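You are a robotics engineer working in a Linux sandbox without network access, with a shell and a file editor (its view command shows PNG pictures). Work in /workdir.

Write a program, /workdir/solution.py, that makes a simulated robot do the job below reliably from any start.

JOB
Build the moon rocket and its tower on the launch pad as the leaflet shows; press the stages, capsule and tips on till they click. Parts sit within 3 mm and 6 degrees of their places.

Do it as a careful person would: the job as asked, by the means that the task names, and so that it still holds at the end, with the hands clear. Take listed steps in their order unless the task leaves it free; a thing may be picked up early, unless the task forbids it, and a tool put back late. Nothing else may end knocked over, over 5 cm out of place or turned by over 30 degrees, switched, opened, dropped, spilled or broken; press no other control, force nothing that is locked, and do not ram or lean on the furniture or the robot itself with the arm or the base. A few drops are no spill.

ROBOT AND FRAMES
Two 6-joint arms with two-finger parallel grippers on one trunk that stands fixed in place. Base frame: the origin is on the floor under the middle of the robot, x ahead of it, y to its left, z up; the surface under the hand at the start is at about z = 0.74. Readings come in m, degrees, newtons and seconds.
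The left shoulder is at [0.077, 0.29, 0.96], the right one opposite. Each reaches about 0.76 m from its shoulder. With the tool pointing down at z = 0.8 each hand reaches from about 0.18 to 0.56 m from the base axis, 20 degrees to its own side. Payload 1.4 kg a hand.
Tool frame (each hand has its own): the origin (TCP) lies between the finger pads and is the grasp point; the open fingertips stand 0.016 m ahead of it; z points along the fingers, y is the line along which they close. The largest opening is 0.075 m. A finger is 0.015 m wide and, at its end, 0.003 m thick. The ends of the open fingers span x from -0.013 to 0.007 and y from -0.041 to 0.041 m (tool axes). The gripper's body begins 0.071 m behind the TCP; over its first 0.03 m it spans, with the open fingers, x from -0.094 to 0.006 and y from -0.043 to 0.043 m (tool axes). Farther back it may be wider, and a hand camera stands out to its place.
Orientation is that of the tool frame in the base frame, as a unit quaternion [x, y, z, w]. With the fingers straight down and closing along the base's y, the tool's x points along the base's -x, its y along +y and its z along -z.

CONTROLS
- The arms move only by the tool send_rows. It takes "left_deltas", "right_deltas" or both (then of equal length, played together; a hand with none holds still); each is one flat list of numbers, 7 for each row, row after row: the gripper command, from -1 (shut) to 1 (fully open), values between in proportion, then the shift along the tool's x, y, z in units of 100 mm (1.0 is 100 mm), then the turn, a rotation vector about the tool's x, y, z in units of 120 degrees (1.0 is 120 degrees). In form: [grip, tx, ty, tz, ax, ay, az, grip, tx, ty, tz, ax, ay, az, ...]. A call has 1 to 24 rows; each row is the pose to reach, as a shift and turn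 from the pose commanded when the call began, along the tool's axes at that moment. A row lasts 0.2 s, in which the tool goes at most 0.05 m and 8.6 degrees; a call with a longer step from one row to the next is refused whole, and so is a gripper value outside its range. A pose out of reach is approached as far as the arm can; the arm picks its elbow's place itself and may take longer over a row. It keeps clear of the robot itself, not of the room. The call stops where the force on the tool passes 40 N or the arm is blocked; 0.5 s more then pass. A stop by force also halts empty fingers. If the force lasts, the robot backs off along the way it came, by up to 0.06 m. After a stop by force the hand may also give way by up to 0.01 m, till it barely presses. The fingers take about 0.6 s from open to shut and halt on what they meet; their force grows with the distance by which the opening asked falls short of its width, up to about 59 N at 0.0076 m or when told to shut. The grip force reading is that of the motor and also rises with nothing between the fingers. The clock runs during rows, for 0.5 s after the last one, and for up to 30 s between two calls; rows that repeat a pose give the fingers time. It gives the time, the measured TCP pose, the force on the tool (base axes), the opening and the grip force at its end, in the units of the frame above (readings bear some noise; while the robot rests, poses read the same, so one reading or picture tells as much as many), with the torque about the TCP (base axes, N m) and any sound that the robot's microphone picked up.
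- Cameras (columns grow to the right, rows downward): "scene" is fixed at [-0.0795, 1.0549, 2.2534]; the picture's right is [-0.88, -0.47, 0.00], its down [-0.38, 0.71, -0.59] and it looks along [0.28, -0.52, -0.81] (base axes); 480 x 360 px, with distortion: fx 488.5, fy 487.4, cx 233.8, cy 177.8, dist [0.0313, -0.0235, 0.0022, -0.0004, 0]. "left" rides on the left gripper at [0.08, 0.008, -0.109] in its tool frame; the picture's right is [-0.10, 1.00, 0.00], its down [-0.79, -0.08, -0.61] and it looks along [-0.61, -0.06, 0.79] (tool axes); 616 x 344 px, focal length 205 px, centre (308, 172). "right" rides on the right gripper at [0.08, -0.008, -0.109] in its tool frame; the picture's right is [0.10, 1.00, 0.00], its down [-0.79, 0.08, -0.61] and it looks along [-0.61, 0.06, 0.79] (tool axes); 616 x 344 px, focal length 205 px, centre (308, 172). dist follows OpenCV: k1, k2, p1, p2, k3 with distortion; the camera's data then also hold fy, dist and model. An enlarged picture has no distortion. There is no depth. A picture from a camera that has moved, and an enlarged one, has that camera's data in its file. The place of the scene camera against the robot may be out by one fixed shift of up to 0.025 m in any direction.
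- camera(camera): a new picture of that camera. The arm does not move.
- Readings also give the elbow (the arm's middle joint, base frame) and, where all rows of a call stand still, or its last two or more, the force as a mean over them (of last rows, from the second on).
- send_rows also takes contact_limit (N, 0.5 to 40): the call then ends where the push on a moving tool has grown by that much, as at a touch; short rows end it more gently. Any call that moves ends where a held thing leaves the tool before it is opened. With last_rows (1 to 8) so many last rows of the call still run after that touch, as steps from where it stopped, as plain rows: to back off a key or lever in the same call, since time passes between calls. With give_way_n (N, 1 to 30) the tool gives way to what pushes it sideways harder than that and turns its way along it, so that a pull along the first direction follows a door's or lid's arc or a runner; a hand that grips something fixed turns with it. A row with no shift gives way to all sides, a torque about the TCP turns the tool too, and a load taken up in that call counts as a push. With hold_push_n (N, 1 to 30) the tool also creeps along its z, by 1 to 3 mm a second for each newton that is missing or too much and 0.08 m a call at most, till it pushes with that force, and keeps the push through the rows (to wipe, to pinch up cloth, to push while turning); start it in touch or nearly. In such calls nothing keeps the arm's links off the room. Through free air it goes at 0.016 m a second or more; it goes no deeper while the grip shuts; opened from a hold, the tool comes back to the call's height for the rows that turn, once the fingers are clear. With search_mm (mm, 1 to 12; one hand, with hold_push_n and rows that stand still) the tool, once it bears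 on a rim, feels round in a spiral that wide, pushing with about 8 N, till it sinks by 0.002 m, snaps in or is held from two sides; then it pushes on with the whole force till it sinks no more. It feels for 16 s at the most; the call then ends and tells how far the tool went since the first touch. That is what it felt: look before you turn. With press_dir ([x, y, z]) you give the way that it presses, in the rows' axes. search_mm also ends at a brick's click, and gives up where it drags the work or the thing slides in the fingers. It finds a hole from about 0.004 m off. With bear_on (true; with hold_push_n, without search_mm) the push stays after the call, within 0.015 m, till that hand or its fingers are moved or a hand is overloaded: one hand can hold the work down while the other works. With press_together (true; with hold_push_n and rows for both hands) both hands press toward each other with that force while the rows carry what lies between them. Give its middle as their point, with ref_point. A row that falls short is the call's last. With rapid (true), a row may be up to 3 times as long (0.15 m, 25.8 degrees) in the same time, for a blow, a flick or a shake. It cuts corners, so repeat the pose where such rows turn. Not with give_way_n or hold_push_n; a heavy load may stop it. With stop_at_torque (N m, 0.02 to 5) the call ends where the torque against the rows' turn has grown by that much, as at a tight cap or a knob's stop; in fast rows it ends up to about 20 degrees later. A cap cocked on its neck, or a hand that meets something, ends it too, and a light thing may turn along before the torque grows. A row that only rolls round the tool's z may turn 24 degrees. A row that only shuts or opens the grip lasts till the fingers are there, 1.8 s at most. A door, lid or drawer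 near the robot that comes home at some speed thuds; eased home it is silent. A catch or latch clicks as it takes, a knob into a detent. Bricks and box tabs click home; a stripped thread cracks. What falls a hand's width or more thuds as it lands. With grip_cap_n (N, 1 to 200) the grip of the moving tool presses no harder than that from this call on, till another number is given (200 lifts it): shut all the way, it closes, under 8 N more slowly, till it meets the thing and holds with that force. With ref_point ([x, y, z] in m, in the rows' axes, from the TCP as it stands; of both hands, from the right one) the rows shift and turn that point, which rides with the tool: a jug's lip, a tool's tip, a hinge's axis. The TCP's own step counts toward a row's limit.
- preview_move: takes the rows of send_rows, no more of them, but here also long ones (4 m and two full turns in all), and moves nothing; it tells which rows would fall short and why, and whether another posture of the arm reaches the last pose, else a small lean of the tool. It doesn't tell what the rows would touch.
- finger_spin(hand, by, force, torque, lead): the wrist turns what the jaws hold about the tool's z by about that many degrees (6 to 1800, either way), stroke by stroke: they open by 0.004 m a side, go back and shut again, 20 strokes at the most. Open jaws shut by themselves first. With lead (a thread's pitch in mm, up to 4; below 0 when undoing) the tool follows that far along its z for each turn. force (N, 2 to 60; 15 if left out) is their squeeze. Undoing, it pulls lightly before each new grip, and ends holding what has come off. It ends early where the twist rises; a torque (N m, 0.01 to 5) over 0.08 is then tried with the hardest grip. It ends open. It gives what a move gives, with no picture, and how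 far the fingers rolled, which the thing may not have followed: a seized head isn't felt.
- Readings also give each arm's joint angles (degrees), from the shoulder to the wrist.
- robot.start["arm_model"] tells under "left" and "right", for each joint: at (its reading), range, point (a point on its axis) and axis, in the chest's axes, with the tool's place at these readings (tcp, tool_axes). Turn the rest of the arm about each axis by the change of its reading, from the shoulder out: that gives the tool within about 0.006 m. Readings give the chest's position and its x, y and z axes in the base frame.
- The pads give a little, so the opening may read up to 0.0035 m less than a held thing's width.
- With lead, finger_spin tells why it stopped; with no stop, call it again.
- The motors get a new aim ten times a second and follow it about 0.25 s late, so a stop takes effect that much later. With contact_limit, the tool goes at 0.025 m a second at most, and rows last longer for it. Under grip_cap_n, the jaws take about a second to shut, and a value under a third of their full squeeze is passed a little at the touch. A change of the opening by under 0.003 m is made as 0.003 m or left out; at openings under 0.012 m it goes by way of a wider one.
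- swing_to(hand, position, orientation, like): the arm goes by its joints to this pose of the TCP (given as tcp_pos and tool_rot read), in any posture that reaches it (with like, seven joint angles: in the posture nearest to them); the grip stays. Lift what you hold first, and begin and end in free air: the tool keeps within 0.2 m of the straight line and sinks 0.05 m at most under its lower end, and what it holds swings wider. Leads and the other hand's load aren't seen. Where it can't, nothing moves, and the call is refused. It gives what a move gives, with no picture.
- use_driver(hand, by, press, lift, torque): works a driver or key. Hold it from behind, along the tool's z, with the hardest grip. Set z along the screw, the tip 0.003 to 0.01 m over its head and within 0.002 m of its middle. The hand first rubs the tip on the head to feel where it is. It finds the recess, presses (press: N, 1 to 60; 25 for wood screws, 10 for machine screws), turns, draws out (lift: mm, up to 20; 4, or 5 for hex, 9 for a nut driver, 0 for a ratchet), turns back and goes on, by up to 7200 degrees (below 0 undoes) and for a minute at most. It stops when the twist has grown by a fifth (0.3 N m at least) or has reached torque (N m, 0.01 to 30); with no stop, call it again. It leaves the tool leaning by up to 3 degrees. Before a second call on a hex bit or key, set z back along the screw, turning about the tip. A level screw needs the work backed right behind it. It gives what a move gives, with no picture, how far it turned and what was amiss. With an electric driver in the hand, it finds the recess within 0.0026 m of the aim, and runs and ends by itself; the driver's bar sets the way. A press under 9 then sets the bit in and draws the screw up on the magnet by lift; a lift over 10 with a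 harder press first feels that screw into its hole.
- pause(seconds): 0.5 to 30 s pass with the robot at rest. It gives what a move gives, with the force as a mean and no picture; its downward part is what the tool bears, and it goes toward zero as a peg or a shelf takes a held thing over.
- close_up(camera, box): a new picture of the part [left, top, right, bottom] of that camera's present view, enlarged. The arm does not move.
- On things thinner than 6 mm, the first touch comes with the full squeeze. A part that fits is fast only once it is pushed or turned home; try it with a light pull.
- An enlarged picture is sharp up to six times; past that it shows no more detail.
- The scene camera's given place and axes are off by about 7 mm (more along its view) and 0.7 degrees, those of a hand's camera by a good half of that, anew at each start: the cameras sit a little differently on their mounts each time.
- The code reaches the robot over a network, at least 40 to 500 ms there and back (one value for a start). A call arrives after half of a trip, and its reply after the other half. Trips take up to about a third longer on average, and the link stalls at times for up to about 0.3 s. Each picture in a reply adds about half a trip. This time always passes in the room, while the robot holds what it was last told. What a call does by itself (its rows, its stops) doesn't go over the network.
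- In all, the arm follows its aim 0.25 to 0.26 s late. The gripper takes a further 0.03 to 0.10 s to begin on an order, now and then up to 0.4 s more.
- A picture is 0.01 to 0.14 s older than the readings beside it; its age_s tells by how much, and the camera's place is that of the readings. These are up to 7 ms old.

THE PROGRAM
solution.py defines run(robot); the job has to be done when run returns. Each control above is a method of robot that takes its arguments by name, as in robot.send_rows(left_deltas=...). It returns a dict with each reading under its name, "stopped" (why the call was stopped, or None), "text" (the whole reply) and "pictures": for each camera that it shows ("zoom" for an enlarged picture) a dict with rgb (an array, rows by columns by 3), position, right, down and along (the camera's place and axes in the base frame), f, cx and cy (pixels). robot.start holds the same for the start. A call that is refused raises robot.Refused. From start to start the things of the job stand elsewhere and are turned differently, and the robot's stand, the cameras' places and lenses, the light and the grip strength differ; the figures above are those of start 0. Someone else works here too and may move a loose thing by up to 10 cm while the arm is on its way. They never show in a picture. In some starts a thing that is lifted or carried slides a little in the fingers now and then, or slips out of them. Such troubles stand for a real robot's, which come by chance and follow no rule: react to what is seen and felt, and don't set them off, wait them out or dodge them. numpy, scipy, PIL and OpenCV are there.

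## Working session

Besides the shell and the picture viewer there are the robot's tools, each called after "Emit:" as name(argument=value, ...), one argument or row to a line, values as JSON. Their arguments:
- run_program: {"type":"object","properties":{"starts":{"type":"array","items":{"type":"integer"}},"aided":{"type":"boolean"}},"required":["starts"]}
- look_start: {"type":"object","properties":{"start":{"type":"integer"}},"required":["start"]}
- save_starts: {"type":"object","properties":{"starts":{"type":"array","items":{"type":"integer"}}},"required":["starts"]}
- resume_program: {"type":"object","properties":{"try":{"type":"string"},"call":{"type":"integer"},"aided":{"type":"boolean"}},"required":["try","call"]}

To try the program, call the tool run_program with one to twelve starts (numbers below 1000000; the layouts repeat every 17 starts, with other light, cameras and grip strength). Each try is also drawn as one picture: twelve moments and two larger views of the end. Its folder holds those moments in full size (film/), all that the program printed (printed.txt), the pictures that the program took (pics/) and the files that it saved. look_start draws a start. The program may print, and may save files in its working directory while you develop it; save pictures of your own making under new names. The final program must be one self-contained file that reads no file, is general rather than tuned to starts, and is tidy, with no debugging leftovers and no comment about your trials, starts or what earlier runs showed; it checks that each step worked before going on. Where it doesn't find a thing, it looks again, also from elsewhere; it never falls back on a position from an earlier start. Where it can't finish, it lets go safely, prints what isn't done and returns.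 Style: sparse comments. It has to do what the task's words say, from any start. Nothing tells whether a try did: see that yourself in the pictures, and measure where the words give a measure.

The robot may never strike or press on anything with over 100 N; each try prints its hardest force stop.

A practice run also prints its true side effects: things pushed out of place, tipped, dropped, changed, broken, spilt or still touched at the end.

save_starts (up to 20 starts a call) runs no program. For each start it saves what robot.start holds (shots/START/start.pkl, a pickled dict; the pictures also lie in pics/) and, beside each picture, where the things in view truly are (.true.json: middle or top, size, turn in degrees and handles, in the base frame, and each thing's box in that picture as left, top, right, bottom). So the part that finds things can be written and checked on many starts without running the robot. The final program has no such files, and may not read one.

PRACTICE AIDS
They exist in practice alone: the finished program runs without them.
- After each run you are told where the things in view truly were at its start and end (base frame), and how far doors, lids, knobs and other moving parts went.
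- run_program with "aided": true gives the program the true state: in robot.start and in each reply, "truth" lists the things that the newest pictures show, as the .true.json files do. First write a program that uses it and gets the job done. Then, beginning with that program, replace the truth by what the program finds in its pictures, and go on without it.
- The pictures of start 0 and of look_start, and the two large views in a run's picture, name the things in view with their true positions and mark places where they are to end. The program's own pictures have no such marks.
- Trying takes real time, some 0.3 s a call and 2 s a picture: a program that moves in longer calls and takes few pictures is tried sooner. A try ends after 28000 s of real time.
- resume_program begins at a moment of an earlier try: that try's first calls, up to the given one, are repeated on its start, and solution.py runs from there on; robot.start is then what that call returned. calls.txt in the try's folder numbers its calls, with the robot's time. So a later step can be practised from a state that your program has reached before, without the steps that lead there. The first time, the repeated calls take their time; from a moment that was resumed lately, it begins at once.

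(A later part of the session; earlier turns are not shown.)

Emit:
run_program(
  starts=[4,11,2,26,27,28],
  aided=true,
)

```text
start 4: the program ran to its end; ended at 908 s after 559 calls; force stops 0; side effects: none; picture: runs/025_start4/film.png
truly, at the start (base frame, m): launch pad middle [0.412, 0.013, 0.764], turned -12.0 degrees; tail unit middle [0.594, 0.13, 0.772], turned 108.0 degrees; tail fin middle [0.376, 0.251, 0.775], turned -90.0 degrees; short booster pair middle [0.321, 0.2, 0.816], turned 174.0 degrees; tail fin middle [0.376, 0.326, 0.775], turned -90.0 degrees; short booster pair middle [0.596, 0.272, 0.816], turned 177.0 degrees; booster yoke middle [0.315, -0.165, 0.755], turned 128.0 degrees; launch tower middle [0.569, -0.183, 0.833], turned -90.0 degrees; first stage middle [0.472, 0.342, 0.77], turned 157.0 degrees; red booster tip middle [0.455, -0.224, 0.759], turned -50.0 degrees; red booster tip middle [0.421, -0.406, 0.759], turned -43.0 degrees; red booster tip middle [0.621, -0.295, 0.759], turned 38.0 degrees; red booster tip middle [0.356, -0.399, 0.759], turned 172.0 degrees; second stage middle [0.586, 0.01, 0.768], turned -66.0 degrees; crew capsule middle [0.293, -0.407, 0.761], turned 125.0 degrees; nose spike middle [0.322, -0.355, 0.755], turned 169.0 degrees
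truly, at the end (base frame, m): launch pad middle [0.412, 0.013, 0.764], turned -12.0 degrees; tail unit middle [0.412, 0.013, 0.79], turned -12.0 degrees; tail fin middle [0.42, 0.049, 0.794], turned -14.0 degrees; short booster pair middle [0.447, 0.005, 0.834], turned 168.0 degrees; tail fin middle [0.405, -0.023, 0.794], turned 170.0 degrees; short booster pair middle [0.377, 0.02, 0.834], turned 168.0 degrees; booster yoke middle [0.412, 0.013, 0.895], turned 168.0 degrees; launch tower middle [0.569, -0.183, 0.833], turned -90.0 degrees; first stage middle [0.412, 0.013, 0.859], turned 160.0 degrees; red booster tip middle [0.373, 0.004, 0.91], turned -80.0 degrees; red booster tip middle [0.421, -0.406, 0.759], turned -43.0 degrees; red booster tip middle [0.388, 0.022, 0.912], turned -27.0 degrees; red booster tip middle [0.356, -0.399, 0.759], turned 172.0 degrees; second stage middle [0.586, 0.01, 0.768], turned -66.0 degrees; crew capsule middle [0.293, -0.407, 0.761], turned 125.0 degrees; nose spike middle [0.322, -0.356, 0.755], turned 169.0 degrees
the booster tip is not home; trying again
the booster tip is not where it was; trying again
e 416, in do
    self.advance(step, shunned)
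    ~~~~~~~~~~~~^^^^^^^^^^^^^^^
  File "/workdir/dev/job.py", line 400, in advance
    self.seek(thing)
    ~~~~~~~~~^^^^^^^
  File "/workdir/dev/devrun.py", line 36, in g
    r=f(*a,**k)
  File "/workdir/dev/job.py", line 130, in seek
    raise Impasse('the %s is nowhere to be seen' % thing.kind.name)
job.Impasse: the booster tip is nowhere to be seen

start 11: the program ran to its end; ended at 1039 s after 643 calls; force stops 0; side effects: none; picture: runs/025_start11/film.png
truly, at the start (base frame, m): launch pad middle [0.488, 0.153, 0.764], turned -91.0 degrees; tail unit middle [0.336, 0.255, 0.772], turned -133.0 degrees; tail fin middle [0.372, 0.36, 0.775], turned -90.0 degrees; short booster pair middle [0.557, 0.307, 0.816], turned 23.0 degrees; tail fin middle [0.372, 0.435, 0.775], turned -90.0 degrees; short booster pair middle [0.416, 0.512, 0.808], turned 89.0 degrees; booster yoke middle [0.318, 0.04, 0.755], turned -149.0 degrees; launch tower middle [0.562, -0.075, 0.833], turned -90.0 degrees; first stage middle [0.505, 0.484, 0.77], turned -77.0 degrees; red booster tip middle [0.331, -0.087, 0.759], turned -137.0 degrees; red booster tip middle [0.356, -0.147, 0.759], turned 80.0 degrees; red booster tip middle [0.455, -0.282, 0.759], turned -12.0 degrees; red booster tip middle [0.573, -0.142, 0.759], turned 110.0 degrees; second stage middle [0.522, -0.212, 0.768], turned 139.0 degrees; crew capsule middle [0.439, -0.134, 0.765], turned 169.0 degrees; nose spike middle [0.512, -0.094, 0.755], turned 16.0 degrees
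truly, at the end (base frame, m): launch pad middle [0.488, 0.153, 0.764], turned -91.0 degrees; tail unit middle [0.488, 0.153, 0.79], turned -91.0 degrees; tail fin middle [0.525, 0.153, 0.794], turned -92.0 degrees; short booster pair middle [0.487, 0.117, 0.834], turned 89.0 degrees; tail fin middle [0.452, 0.152, 0.794], turned 97.0 degrees; short booster pair middle [0.489, 0.189, 0.834], turned 89.0 degrees; booster yoke middle [0.488, 0.153, 0.895], turned -91.0 degrees; launch tower middle [0.562, -0.075, 0.833], turned -90.0 degrees; first stage middle [0.488, 0.153, 0.859], turned -159.0 degrees; red booster tip middle [0.472, 0.189, 0.911], turned 55.0 degrees; red booster tip middle [0.356, -0.147, 0.759], turned 80.0 degrees; red booster tip middle [0.455, -0.282, 0.759], turned -12.0 degrees; red booster tip middle [0.573, -0.142, 0.759], turned 110.0 degrees; second stage middle [0.522, -0.212, 0.768], turned 139.0 degrees; crew capsule middle [0.439, -0.134, 0.765], turned 169.0 degrees; nose spike middle [0.512, -0.094, 0.755], turned 16.0 degrees
the booster tip is not home; trying again
the booster tip is not where it was; trying again
the booster tip is not home; trying again
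the booster tip is not where it was; trying again
e 416, in do
    self.advance(step, shunned)
    ~~~~~~~~~~~~^^^^^^^^^^^^^^^
  File "/workdir/dev/job.py", line 400, in advance
    self.seek(thing)
    ~~~~~~~~~^^^^^^^
  File "/workdir/dev/devrun.py", line 36, in g
    r=f(*a,**k)
  File "/workdir/dev/job.py", line 130, in seek
    raise Impasse('the %s is nowhere to be seen' % thing.kind.name)
job.Impasse: the booster tip is nowhere to be seen

start 2: the program ran to its end; ended at 1070 s after 759 calls; force stops 0; side effects: none; picture: runs/025_start2/film.png
truly, at the start (base frame, m): launch pad middle [0.48, 0.104, 0.764], turned -90.0 degrees; tail unit middle [0.364, 0.014, 0.772], turned 73.0 degrees; tail fin middle [0.379, 0.363, 0.775], turned -90.0 degrees; short booster pair middle [0.317, 0.294, 0.816], turned -52.0 degrees; tail fin middle [0.379, 0.438, 0.775], turned -90.0 degrees; short booster pair middle [0.596, 0.469, 0.816], turned 175.0 degrees; booster yoke middle [0.347, -0.302, 0.754], turned -45.0 degrees; launch tower middle [0.57, -0.071, 0.833], turned -90.0 degrees; first stage middle [0.379, 0.494, 0.77], turned 56.0 degrees; red booster tip middle [0.279, -0.045, 0.751], turned 144.0 degrees; red booster tip middle [0.437, -0.028, 0.759], turned 114.0 degrees; red booster tip middle [0.457, -0.155, 0.759], turned -95.0 degrees; red booster tip middle [0.569, -0.169, 0.759], turned -38.0 degrees; second stage middle [0.601, 0.124, 0.768], turned 31.0 degrees; crew capsule middle [0.362, -0.184, 0.765], turned -149.0 degrees; nose spike middle [0.455, -0.074, 0.755], turned 2.0 degrees
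truly, at the end (base frame, m): launch pad middle [0.48, 0.104, 0.764], turned -90.0 degrees; tail unit middle [0.48, 0.103, 0.79], turned 90.0 degrees; tail fin middle [0.516, 0.104, 0.794], turned -90.0 degrees; short booster pair middle [0.48, 0.067, 0.834], turned -90.0 degrees; tail fin middle [0.444, 0.103, 0.794], turned 91.0 degrees; short booster pair middle [0.48, 0.139, 0.834], turned 90.0 degrees; booster yoke middle [0.48, 0.103, 0.895], turned 90.0 degrees; launch tower middle [0.53, 0.026, 0.851], turned -90.0 degrees; first stage middle [0.48, 0.103, 0.859], turned 114.0 degrees; red booster tip middle [0.463, 0.067, 0.91], turned -160.0 degrees; red booster tip middle [0.463, 0.139, 0.91], turned 100.0 degrees; red booster tip middle [0.497, 0.139, 0.91], turned 51.0 degrees; red booster tip middle [0.497, 0.067, 0.91], turned -115.0 degrees; second stage middle [0.48, 0.103, 0.93], turned 81.0 degrees; crew capsule middle [0.48, 0.103, 0.965], turned -107.0 degrees; nose spike middle [0.48, 0.104, 0.992], turned -132.0 degrees

start 26: the program ran to its end; ended at 1022 s after 723 calls; force stops 0; side effects: none; picture: runs/025_start26/film.png
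truly, at the start (base frame, m): launch pad middle [0.499, 0.189, 0.764], turned 175.0 degrees; tail unit middle [0.298, 0.194, 0.772], turned 152.0 degrees; tail fin middle [0.353, 0.437, 0.775], turned -88.0 degrees; short booster pair middle [0.42, 0.348, 0.816], turned 162.0 degrees; tail fin middle [0.351, 0.512, 0.775], turned -88.0 degrees; short booster pair middle [0.406, 0.56, 0.816], turned -11.0 degrees; booster yoke middle [0.345, -0.034, 0.755], turned 14.0 degrees; launch tower middle [0.557, 0.008, 0.833], turned -88.0 degrees; first stage middle [0.538, 0.545, 0.77], turned 175.0 degrees; red booster tip middle [0.265, 0.01, 0.751], turned 81.0 degrees; red booster tip middle [0.381, -0.259, 0.751], turned 150.0 degrees; red booster tip middle [0.432, -0.041, 0.759], turned -35.0 degrees; red booster tip middle [0.33, 0.106, 0.759], turned 145.0 degrees; second stage middle [0.503, -0.202, 0.768], turned 163.0 degrees; crew capsule middle [0.61, -0.054, 0.765], turned 97.0 degrees; nose spike middle [0.542, -0.069, 0.755], turned -28.0 degrees
truly, at the end (base frame, m): launch pad middle [0.499, 0.189, 0.764], turned 175.0 degrees; tail unit middle [0.499, 0.189, 0.79], turned -6.0 degrees; tail fin middle [0.496, 0.153, 0.794], turned 175.0 degrees; short booster pair middle [0.464, 0.192, 0.834], turned 175.0 degrees; tail fin middle [0.502, 0.225, 0.794], turned -5.0 degrees; short booster pair middle [0.535, 0.186, 0.834], turned -5.0 degrees; booster yoke middle [0.499, 0.189, 0.895], turned -5.0 degrees; launch tower middle [0.557, 0.008, 0.833], turned -88.0 degrees; first stage middle [0.499, 0.189, 0.859], turned -11.0 degrees; red booster tip middle [0.534, 0.169, 0.91], turned -172.0 degrees; red booster tip middle [0.462, 0.175, 0.91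], turned -142.0 degrees; red booster tip middle [0.537, 0.203, 0.91], turned 48.0 degrees; red booster tip middle [0.465, 0.209, 0.91], turned 23.0 degrees; second stage middle [0.499, 0.189, 0.93], turned 81.0 degrees; crew capsule middle [0.61, -0.054, 0.765], turned 97.0 degrees; nose spike middle [0.542, -0.069, 0.755], turned -28.0 degrees
the booster tip is not home; trying again
the right hand did not get there; trying again
,job,CFG)
         ~~~~^^^^^^^^^^^^^
  File "solution.py", line 9, in main
    job.do(step)
    ~~~~~~^^^^^^
  File "/workdir/dev/job.py", line 416, in do
    self.advance(step, shunned)
    ~~~~~~~~~~~~^^^^^^^^^^^^^^^
  File "/workdir/dev/job.py", line 403, in advance
    raise Impasse('no hand can bring the %s to its seat' % step.kind.name)
job.Impasse: no hand can bring the capsule to its seat

start 27: the program ran to its end; ended at 1469 s after 879 calls; force stops 0; side effects: none; picture: runs/025_start27/film.png
truly, at the start (base frame, m): launch pad middle [0.402, 0.106, 0.764], turned -13.0 degrees; tail unit middle [0.282, 0.392, 0.769], turned 9.0 degrees; tail fin middle [0.366, 0.358, 0.775], turned -90.0 degrees; short booster pair middle [0.56, 0.287, 0.816], turned 79.0 degrees; tail fin middle [0.365, 0.433, 0.775], turned -90.0 degrees; short booster pair middle [0.589, 0.403, 0.816], turned -89.0 degrees; booster yoke middle [0.425, -0.088, 0.755], turned -101.0 degrees; launch tower middle [0.559, -0.075, 0.833], turned -90.0 degrees; first stage middle [0.478, 0.481, 0.77], turned 93.0 degrees; red booster tip middle [0.305, -0.066, 0.759], turned 173.0 degrees; red booster tip middle [0.357, -0.279, 0.759], turned 141.0 degrees; red booster tip middle [0.55, -0.286, 0.759], turned -103.0 degrees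; red booster tip middle [0.5, -0.118, 0.759], turned -64.0 degrees; second stage middle [0.592, 0.168, 0.768], turned -116.0 degrees; crew capsule middle [0.585, -0.197, 0.765], turned -5.0 degrees; nose spike middle [0.56, 0.017, 0.755], turned 134.0 degrees
truly, at the end (base frame, m): launch pad middle [0.402, 0.106, 0.764], turned -13.0 degrees; tail unit middle [0.402, 0.106, 0.79], turned 167.0 degrees; tail fin middle [0.411, 0.142, 0.794], turned -14.0 degrees; short booster pair middle [0.437, 0.098, 0.834], turned -14.0 degrees; tail fin middle [0.394, 0.071, 0.794], turned 166.0 degrees; short booster pair middle [0.367, 0.114, 0.834], turned 167.0 degrees; booster yoke middle [0.403, 0.106, 0.895], turned -13.0 degrees; launch tower middle [0.489, 0.137, 0.851], turned 76.0 degrees; first stage middle [0.402, 0.106, 0.859], turned 9.0 degrees; red booster tip middle [0.363, 0.098, 0.91], turned -42.0 degrees; red booster tip middle [0.433, 0.081, 0.91], turned -92.0 degrees; red booster tip middle [0.441, 0.114, 0.91], turned -10.0 degrees; red booster tip middle [0.371, 0.131, 0.91], turned 83.0 degrees; second stage middle [0.402, 0.106, 0.93], turned 84.0 degrees; crew capsule middle [0.402, 0.106, 0.965], turned 23.0 degrees; nose spike middle [0.403, 0.106, 0.992], turned -142.0 degrees

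start 28: the program ran to its end; ended at 1453 s after 966 calls; force stops 0; side effects: none; picture: runs/025_start28/film.png
truly, at the start (base frame, m): launch pad middle [0.488, 0.153, 0.764], turned -91.0 degrees; tail unit middle [0.336, 0.255, 0.772], turned -133.0 degrees; tail fin middle [0.372, 0.36, 0.775], turned -90.0 degrees; short booster pair middle [0.557, 0.307, 0.816], turned 23.0 degrees; tail fin middle [0.372, 0.435, 0.775], turned -90.0 degrees; short booster pair middle [0.416, 0.512, 0.808], turned 89.0 degrees; booster yoke middle [0.318, 0.04, 0.755], turned -149.0 degrees; launch tower middle [0.562, -0.075, 0.833], turned -90.0 degrees; first stage middle [0.505, 0.484, 0.77], turned -77.0 degrees; red booster tip middle [0.331, -0.087, 0.759], turned -137.0 degrees; red booster tip middle [0.356, -0.147, 0.759], turned 80.0 degrees; red booster tip middle [0.455, -0.282, 0.759], turned -12.0 degrees; red booster tip middle [0.573, -0.142, 0.759], turned 110.0 degrees; second stage middle [0.522, -0.212, 0.768], turned 139.0 degrees; crew capsule middle [0.439, -0.134, 0.765], turned 169.0 degrees; nose spike middle [0.512, -0.094, 0.755], turned 16.0 degrees
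truly, at the end (base frame, m): launch pad middle [0.488, 0.153, 0.764], turned -91.0 degrees; tail unit middle [0.488, 0.153, 0.79], turned -92.0 degrees; tail fin middle [0.524, 0.152, 0.794], turned -92.0 degrees; short booster pair middle [0.487, 0.117, 0.834], turned 88.0 degrees; tail fin middle [0.452, 0.154, 0.794], turned 89.0 degrees; short booster pair middle [0.489, 0.189, 0.834], turned 88.0 degrees; booster yoke middle [0.488, 0.153, 0.895], turned -92.0 degrees; launch tower middle [0.536, 0.074, 0.851], turned 0.0 degrees; first stage middle [0.488, 0.153, 0.859], turned -161.0 degrees; red booster tip middle [0.472, 0.19, 0.91], turned 113.0 degrees; red booster tip middle [0.47, 0.118, 0.91], turned -130.0 degrees; red booster tip middle [0.504, 0.117, 0.91], turned -69.0 degrees; red booster tip middle [0.506, 0.189, 0.91], turned 135.0 degrees; second stage middle [0.488, 0.153, 0.93], turned 131.0 degrees; crew capsule middle [0.488, 0.153, 0.965], turned -165.0 degrees; nose spike middle [0.488, 0.153, 0.992], turned 92.0 degrees
the booster tip is not home; trying again
the left hand did not get there; trying again
the spike does not go on; trying again
```

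View /workdir/runs/025_start27/film.png

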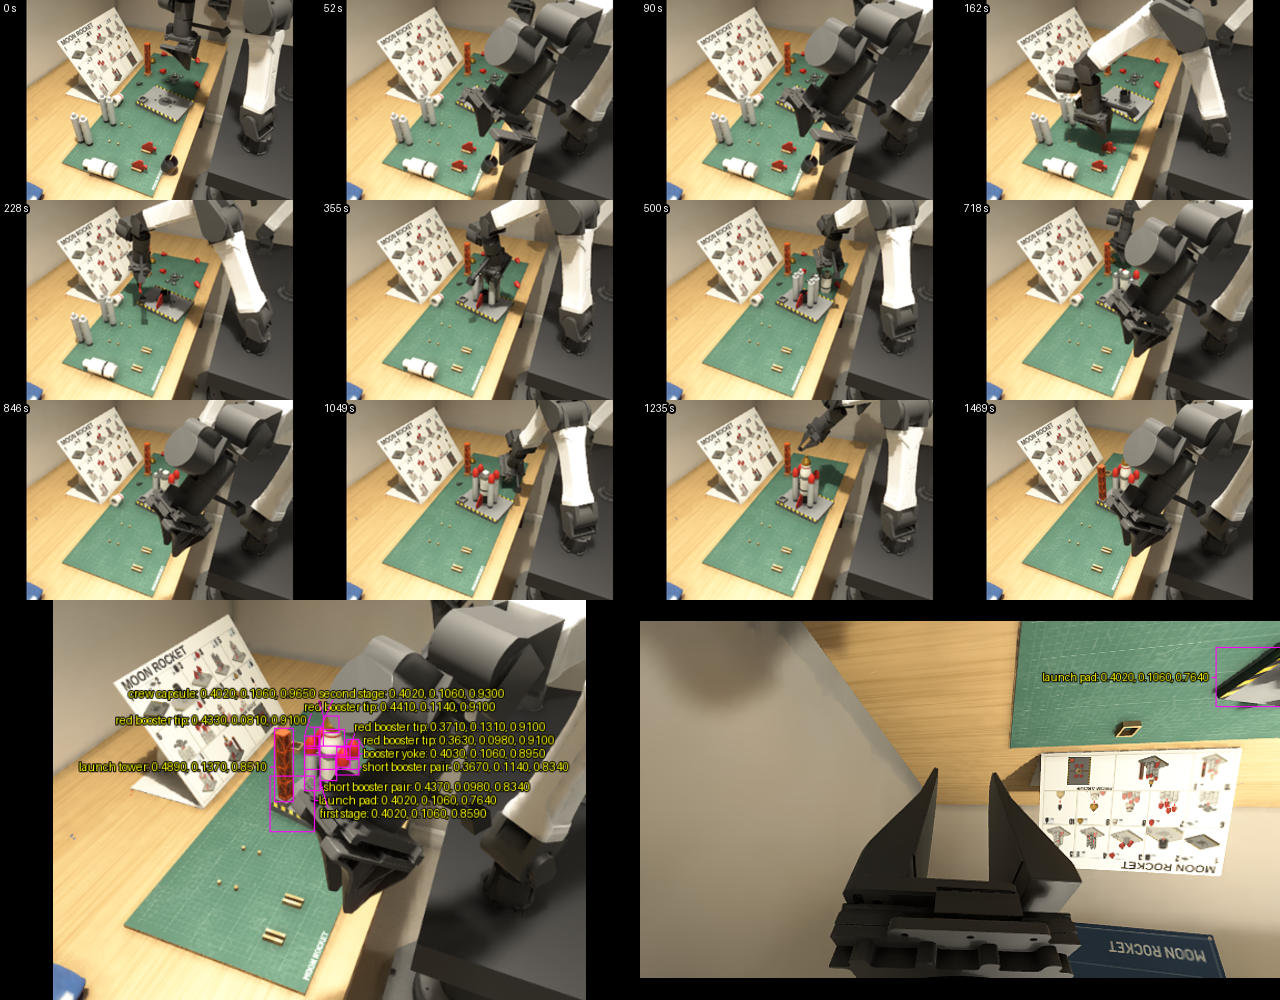

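```bash
cd /workdir; cat runs/025_start27/printed.txt | head; ls runs/025_start27 runs/025_start27/film; du -sh runs; df -h . | tail -1; for s in 4 11 2 26 27 28; do echo == $s; grep -B1 -A1 -E "heard" runs/025_start$s/trace.txt | grep -v "^--" | awk '/heard/{h=$0; getline; print $1, h ~ /snap/ ? "snap" : h, $0}' | sed 's/err \[.*\] F/F/' | cut -c1-110; done
```

```text
runs/025_start27:
calls.txt
ck
film
film.png
log.pkl
ov
pics
printed.txt
solution.py
trace.txt

runs/025_start27/film:
00_0s.png
01_52s.png
02_90s.png
03_162s.png
04_228s.png
05_355s.png
06_500s.png
07_718s.png
08_846s.png
09_1049s.png
10_1235s.png
11_1469s.png
2.9G	runs
/dev/vda        252G  5.5G   76G   7% /
== 4
304 snap  304   push F [-0.8  1.5 25.9] w 23.1 [ -0.  -0. -26.]
374 snap  374   push F [-0.2 -0.8 15.5] w 23.9 [ -0.  -0. -15.]
== 11
323 snap  323   push F [-0.7  0.4 14.4] w 23.0 [ -0.  -0. -15.]
432  432    !! None ['heard: thud']  432   push F [ 0.4  0.2 -0.4] w 15.6 [0. 0. 2.]
== 2
316 snap  316   push F [-2.   0.4 21.7] w 23.1 [ -0.  -0. -21.]
410 snap  410   push F [-3.1  1.7 19.6] w 23.8 [ -0.  -0. -18.]
468 snap  468   push F [-2.   0.4 12.5] w 24.1 [ -0.  -0. -11.]
527 snap  527   push F [-1.6  0.  15.4] w 23.8 [ -0.  -0. -15.]
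564 snap  564   push F [-1.1 -1.8 15.1] w 23.8 [ -0.  -0. -15.]
605 snap  605   push F [-1.6  2.2 22.1] w 33.7 [ -0.  -0. -21.]
643 snap  643   push F [-2.4  1.  21.4] w 34.0 [ -0.  -0. -24.]
== 26
331 snap  331   push F [-0.5  0.4 25.1] w 42.9 [ -0.  -0. -24.]
496 snap  496   push F [-0.3 -0.4 18.5] w 23.8 [ -0.  -0. -18.]
554 snap  554   push F [ 0.8  0.2 18.3] w 24.2 [ -0.  -0. -18.]
594 snap  594   push F [ 0.5 -0.6 24. ] w 23.8 [ -0.  -0. -24.]
674 snap  674   push F [-0.6  0.6 17.8] w 23.8 [ -0.  -0. -15.]
711 snap  711   push F [ 0.7  0.1 17.1] w 33.9 [ -0.  -0. -15.]
== 27
342 snap  342   push F [-0.7  1.  17.8] w 43.0 [ -0.  -0. -18.]
437 snap  437   push F [-0.3 -0.4 21.8] w 23.6 [ -0.  -0. -24.]
499 snap  499   push F [ 1.  -0.6 20.5] w 23.8 [ -0.  -0. -21.]
535 snap  535   push F [-0.4 -1.1 17.8] w 23.8 [ -0.  -0. -18.]
598 snap  598   push F [-1.3  0.1 20. ] w 24.0 [ -0.  -0. -21.]
659 snap  659   push F [ 0.2 -0.5 23.1] w 33.7 [ -0.  -0. -24.]
696 snap  696   push F [ 0.7  1.8 18.3] w 33.8 [ -0.  -0. -21.]
== 28
317 snap  317   push F [ 0.4  0.5 19.9] w 22.9 [ -0.  -0. -21.]
410 snap  410   push F [ 1.  -0.4 22.5] w 23.7 [ -0.  -0. -24.]
470 snap  470   push F [ 0.7 -1.  22.8] w 24.1 [ -0.  -0. -24.]
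506 snap  506   push F [ 0.4 -0.1 17.5] w 24.1 [ -0.  -0. -18.]
621 snap  621    !! None ['stops so far: 2']
693 snap  693   push F [-0.8 -0.2 19. ] w 34.0 [ -0.  -0. -18.]
743 snap  743   push F [-0.1  0.1 23.9] w 5.9 [ -0.  -0. -30.]
```

```bash
cd /workdir; for s in 4 11; do echo == $s; n=$(grep -n "bear_down" runs/025_start$s/trace.txt | tail -n +$([ $s = 4 ] && echo 2 || echo 1) | head -1 | cut -d: -f1); grep -n PLAN runs/025_start$s/trace.txt | awk -F: -v n=$n '$1<n' | tail -1; sed -n "$((n-22)),$((n+16))p" runs/025_start$s/trace.txt | cut -c1-150; done
```

```text
== 4
340: 402 PLAN t638 cpu38 booster tip [ 337.5 -145.9  762.8] left cost 3.6 w25 tilt -49->53 seat H[ 9.7  0.  19.7]
 419 seat
 421   go left [-16.  25. 102.  49.  52. -94.]
 423   fit check_hold booster tip sc 0.95 n 29 d [-0.   0.   0.   0.1 -0.  -0. ] sd [0.1 0.4 1.3] true [ 5.7 -0.3  0.5] y88.0 t0
 424   cal n21 [-0.3 -0.3  0.2 -0.   0.  -0. ]
 424   fit sight_pad group sc 0.50 n 173 d [ 1.6  1.  -0.6 -0.3  0.1  1. ] sd [0.3 0.4 0.7] 
 425   line err [ 0.2  0.6  0.3  0.2  0.  -0. ] F [ 2.4 -0.2  0.8] w 23.8
 425   settle err [ 0.2  0.6  0.3  0.2  0.  -0. ] F [ 2.4 -0.2  0.8] w 23.8
 426   line err [ 0.7 -0.1 -1.1  0.2 -0.2  0.2] F [-0.1  0.3  0.1] w 23.8
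 428   fit check_hold booster tip sc 0.88 n 29 d [ 0.1  0.   0.1 -0.  -0.2  0. ] sd [0.1 0.4 1.3] true [7.4 1.3 0.9] y89.0 t1
 428   fit sight_host booster pair sc 0.60 n 48 d [-1.5 -1.   0.  -0.   0.1 -0.4] sd [0.2 0.3 0.4] true [ 7.5  0.8 -0.4] y168.0 t0
 429   line err [0.2 0.7 0.4 0.1 0.  0.2] F [ 0.7 -0.5  0.3] w 23.8
 430   line err [ 0.  -0.6  1.7 -0.2 -0.1 -0. ] F [0.4 0.2 1.5] w 23.8
 431   line err [ 0.7 -0.1  1.  -0.3 -0.2 -0.3] F [ 0.1 -0.3  1.9] w 23.8
 431 LOWER booster tip True [ 0.7 -0.3  1.2 -0.3 -0.2 -0.3]
 432   push err [-0.3 -0.1 -0.5 -0.3 -0.  -0.2] F [-0.1  0.2  5.4] w 23.8 [-0. -0. -5.]
 433   push err [-0.4  0.1 -2.1 -0.1  0.1 -0.2] F [ 0.5 -0.3 12.3] w 23.8 [ -0.  -0. -11.]
 434   push err [-1.   0.4 -3.2  0.1  0.2 -0.2] F [-0.7 -0.1 15.9] w 23.8 [ -0.  -0. -15.]
 435   push err [-1.   0.7 -4.   0.2  0.3 -0.2] F [-0.4  0.2 17.9] w 23.8 [ -0.  -0. -18.]
 436   push err [-1.2  0.7 -4.8  0.3  0.3 -0.2] F [-1.  -0.1 20.6] w 23.8 [ -0.  -0. -21.]
 437   push err [-1.6  1.  -6.   0.4  0.3 -0.4] F [-1.6 -0.3 23.4] w 23.8 [ -0.  -0. -24.]
 438   push err [-0.8 -1.1  2.  -1.4  0.3 -0.2] F [-0.3 -0.4 -0.5] w 23.8 [0. 0. 2.]
 439   grip 29.8 -> 29.8 f 0.0
 439 bear_down
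 440   line err [-0.4  0.7  0.1  0.   0.1  0. ] F [-0.7 -0.4 -1.4] w 29.8
 441   grip 14.0 -> 14.0 f 0.0
 442   push err [-11.6  20.1 -62.2  12.6   3.2  -0. ] F [-0.8 -0.4 -0.1] w 14.0 [ -0.  -0. -14.]
 443   push err [-15.7  28.9 -80.3  17.4   3.7  -0.2] F [-0.5 -0.1  0.3] w 14.0 [ -0.  -0. -18.]
 444   push err [-19.   36.9 -95.5  21.3   4.1  -0.5] F [1.  0.3 0.3] w 14.0 [ -0.  -0. -22.]
 445   push err [ -26.    46.  -111.3   25.2    5.1   -1. ] F [-0.3  0.3  0.1] w 14.0 [ -0.  -0. -26.]
 446   push err [ -32.8   56.3 -127.3   29.3    6.    -1.7] F [-0.1  0.   0.8] w 14.0 [ -0.  -0. -30.]
 447   push err [ -41.9   67.1 -141.6   33.3    6.9   -2.4] F [ 0.9 -0.5 -0.4] w 14.0 [ -0.  -0. -34.]
 448   push err [-3.2  0.8 -4.5 -1.   1.7  0. ] F [-0.3  0.7 -1.7] w 14.0 [0. 0. 2.]
 449   grip 27.0 -> 27.0 f 0.1
 450   line err [-1.3 -0.6 -0.2 -0.2 -0.  -0.1] F [-1.3 -0.7  0.1] w 27.0
 453   fit confirm booster tip sc 0.18 n 35 d [ 0.2 -0.3  0.3  0.1  1.2 -0. ] sd [0.3 0.9 1.5] true [ 15.  -15.2   2.4] y-27.0 t103
 453 SETBACK the booster tip is not home
 453 PLAN t727 cpu41 booster tip [372.6  37.1 892.1] left cost 2.6 w25 tilt -14->-15 seat H[-4.3  0.  23.3]
 454   go left [-41.  25.  77.  65.  -6. -27.]
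 456   cal n22 [-0.1  0.1  0.   0.   0.  -0. ]
== 11
317: 384 PLAN t593 cpu44 booster tip [463.9 -12.7 762.8] left cost 3.7 w25 tilt -49->53 seat H[ 9.7  0.  19.7]
 402 seat
 404   go left [  9.  23. 104.  44.  54. -97.]
 406   fit check_hold booster tip sc 0.78 n 31 d [-0.1  0.1  0.3  0.   0.  -0. ] sd [0.2 0.4 1.1] true [1.3 1.2 1.3] y95.0 t1
 407   cal n26 [ 0.   0.1 -0.  -0.   0.   0. ]
 407   fit sight_pad group sc 0.62 n 223 d [ 0.2  0.4  0.2  0.1 -0.  -0.1] sd [0.3 0.5 0.7] 
 408   line err [-0.4  0.   1.  -0.1  0.  -0.2] F [-0.9 -1.   0. ] w 23.7
 408   settle err [-0.4  0.   1.  -0.1  0.  -0.2] F [-0.9 -1.   0. ] w 23.7
 409   line err [ 1.1  0.6  1.3  0.1 -0.  -0.1] F [0.4 0.6 1.1] w 23.7
 412   fit check_hold booster tip sc 0.85 n 31 d [-0.1  0.2  0.3  0.1 -0.3 -0. ] sd [0.2 0.4 1.2] true [1.7 0.4 0.8] y95.0 t1
 412   fit sight_host booster pair sc 0.69 n 80 d [-0.4 -0.1 -0.  -0.2  0.1 -0.6] sd [0.1 0.2 0.4] true [ 1.8 -0.  -1.7] y89.0 t0
 413   line err [-0.3 -0.  -2.   0.2 -0.1  0.1] F [-1.1 -0.1  0.6] w 23.7
 414   line err [ 0.4  0.4  2.   0.2 -0.1 -0.1] F [ 0.1 -0.5  1.5] w 23.7
 415   line err [ 0.5 -0.6  1.2 -0.2 -0.3 -0.1] F [2.  0.8 1. ] w 23.7
 415 LOWER booster tip True [ 0.6 -0.7 -0.9 -0.2 -0.3 -0.1]
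 416   push err [-0.   0.3 -2.9  0.1 -0.1 -0. ] F [ 0.2 -0.7  5.3] w 23.7 [-0. -0. -5.]
 417   push err [-0.7  0.7 -4.9  0.4  0.3  0. ] F [ 0.   0.2 11.1] w 23.7 [ -0.  -0. -11.]
 418   push err [-1.4  0.7 -6.   0.5  0.7  0. ] F [ 0.  -1.3 14.6] w 23.7 [ -0.  -0. -15.]
 419   push err [-1.3  0.9 -7.3  0.6  0.8  0.1] F [ 1.1  0.  17.6] w 23.7 [ -0.  -0. -18.]
 420   push err [-1.7  1.2 -8.3  0.8  1.   0.1] F [ 0.8  0.4 20. ] w 23.7 [ -0.  -0. -21.]
 421   push err [ -2.3   1.2 -10.3   0.8   1.3   0. ] F [ 0.3 -0.9 22.2] w 23.7 [ -0.  -0. -24.]
 422   push err [ 0.4 -1.3  1.1 -1.4 -0.5 -0.4] F [ 0.3  0.1 -1.4] w 23.7 [0. 0. 2.]
 423   grip 33.7 -> 33.8 f 0.0
 423 bear_down
 424   line err [ 0.5  0.6  1.3  0.  -0.1 -0.1] F [-0.2 -0.7 -0.4] w 33.8
 425   grip 14.0 -> 15.6 f 0.1
 426   push err [-21.9  15.1 -66.6  11.3   9.3   0.3] F [ 0.2 -0.1 -0.2] w 15.6 [ -0.  -0. -14.]
 427   push err [-30.3  20.4 -83.6  14.7  12.3   0.3] F [0.2 0.7 1.1] w 15.6 [ -0.  -0. -18.]
 428   push err [ -40.    25.8 -100.    17.9   15.    -0.2] F [0.6 0.  0.3] w 15.6 [ -0.  -0. -22.]
 429   push err [ -51.7   31.7 -116.4   21.3   17.8   -0.7] F [0.1 0.5 0.7] w 15.6 [ -0.  -0. -26.]
 430   push err [ -65.4   38.  -131.9   24.7   21.2   -1.6] F [-0.7  0.6  0.3] w 15.6 [ -0.  -0. -30.]
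 431   push err [ -75.3   45.2 -145.1   28.1   23.3   -2.3] F [-0.5  0.   0.5] w 15.6 [ -0.  -0. -34.]
 432    !! None ['heard: thud']
 432   push err [-2.4 -0.2 -4.5 -1.3  1.4 -0.1] F [ 0.4  0.2 -0.4] w 15.6 [0. 0. 2.]
 433   grip 27.0 -> 26.7 f 0.0
 434   line err [ 0.6  0.2  2.8  0.1 -0.4 -0. ] F [-0.2 -1.1 -0.8] w 26.7
 436   fit confirm booster tip sc 0.23 n 33 d [ 0.1 -0.8  0.5  1.1  1.2  0. ] sd [0.2 0.8 1.4] true [-100.   135.1 -152.1] y14.0 t101
 436 SETBACK the booster tip is not home
 436 PLAN t683 cpu47 booster tip [469.7 189.2 893.6] left cost 2.4 w25 tilt -14->-15 seat H[-4.3  0.  23.3]
 438   go left [-14.  27.  73.  65.   8.  32.]
```

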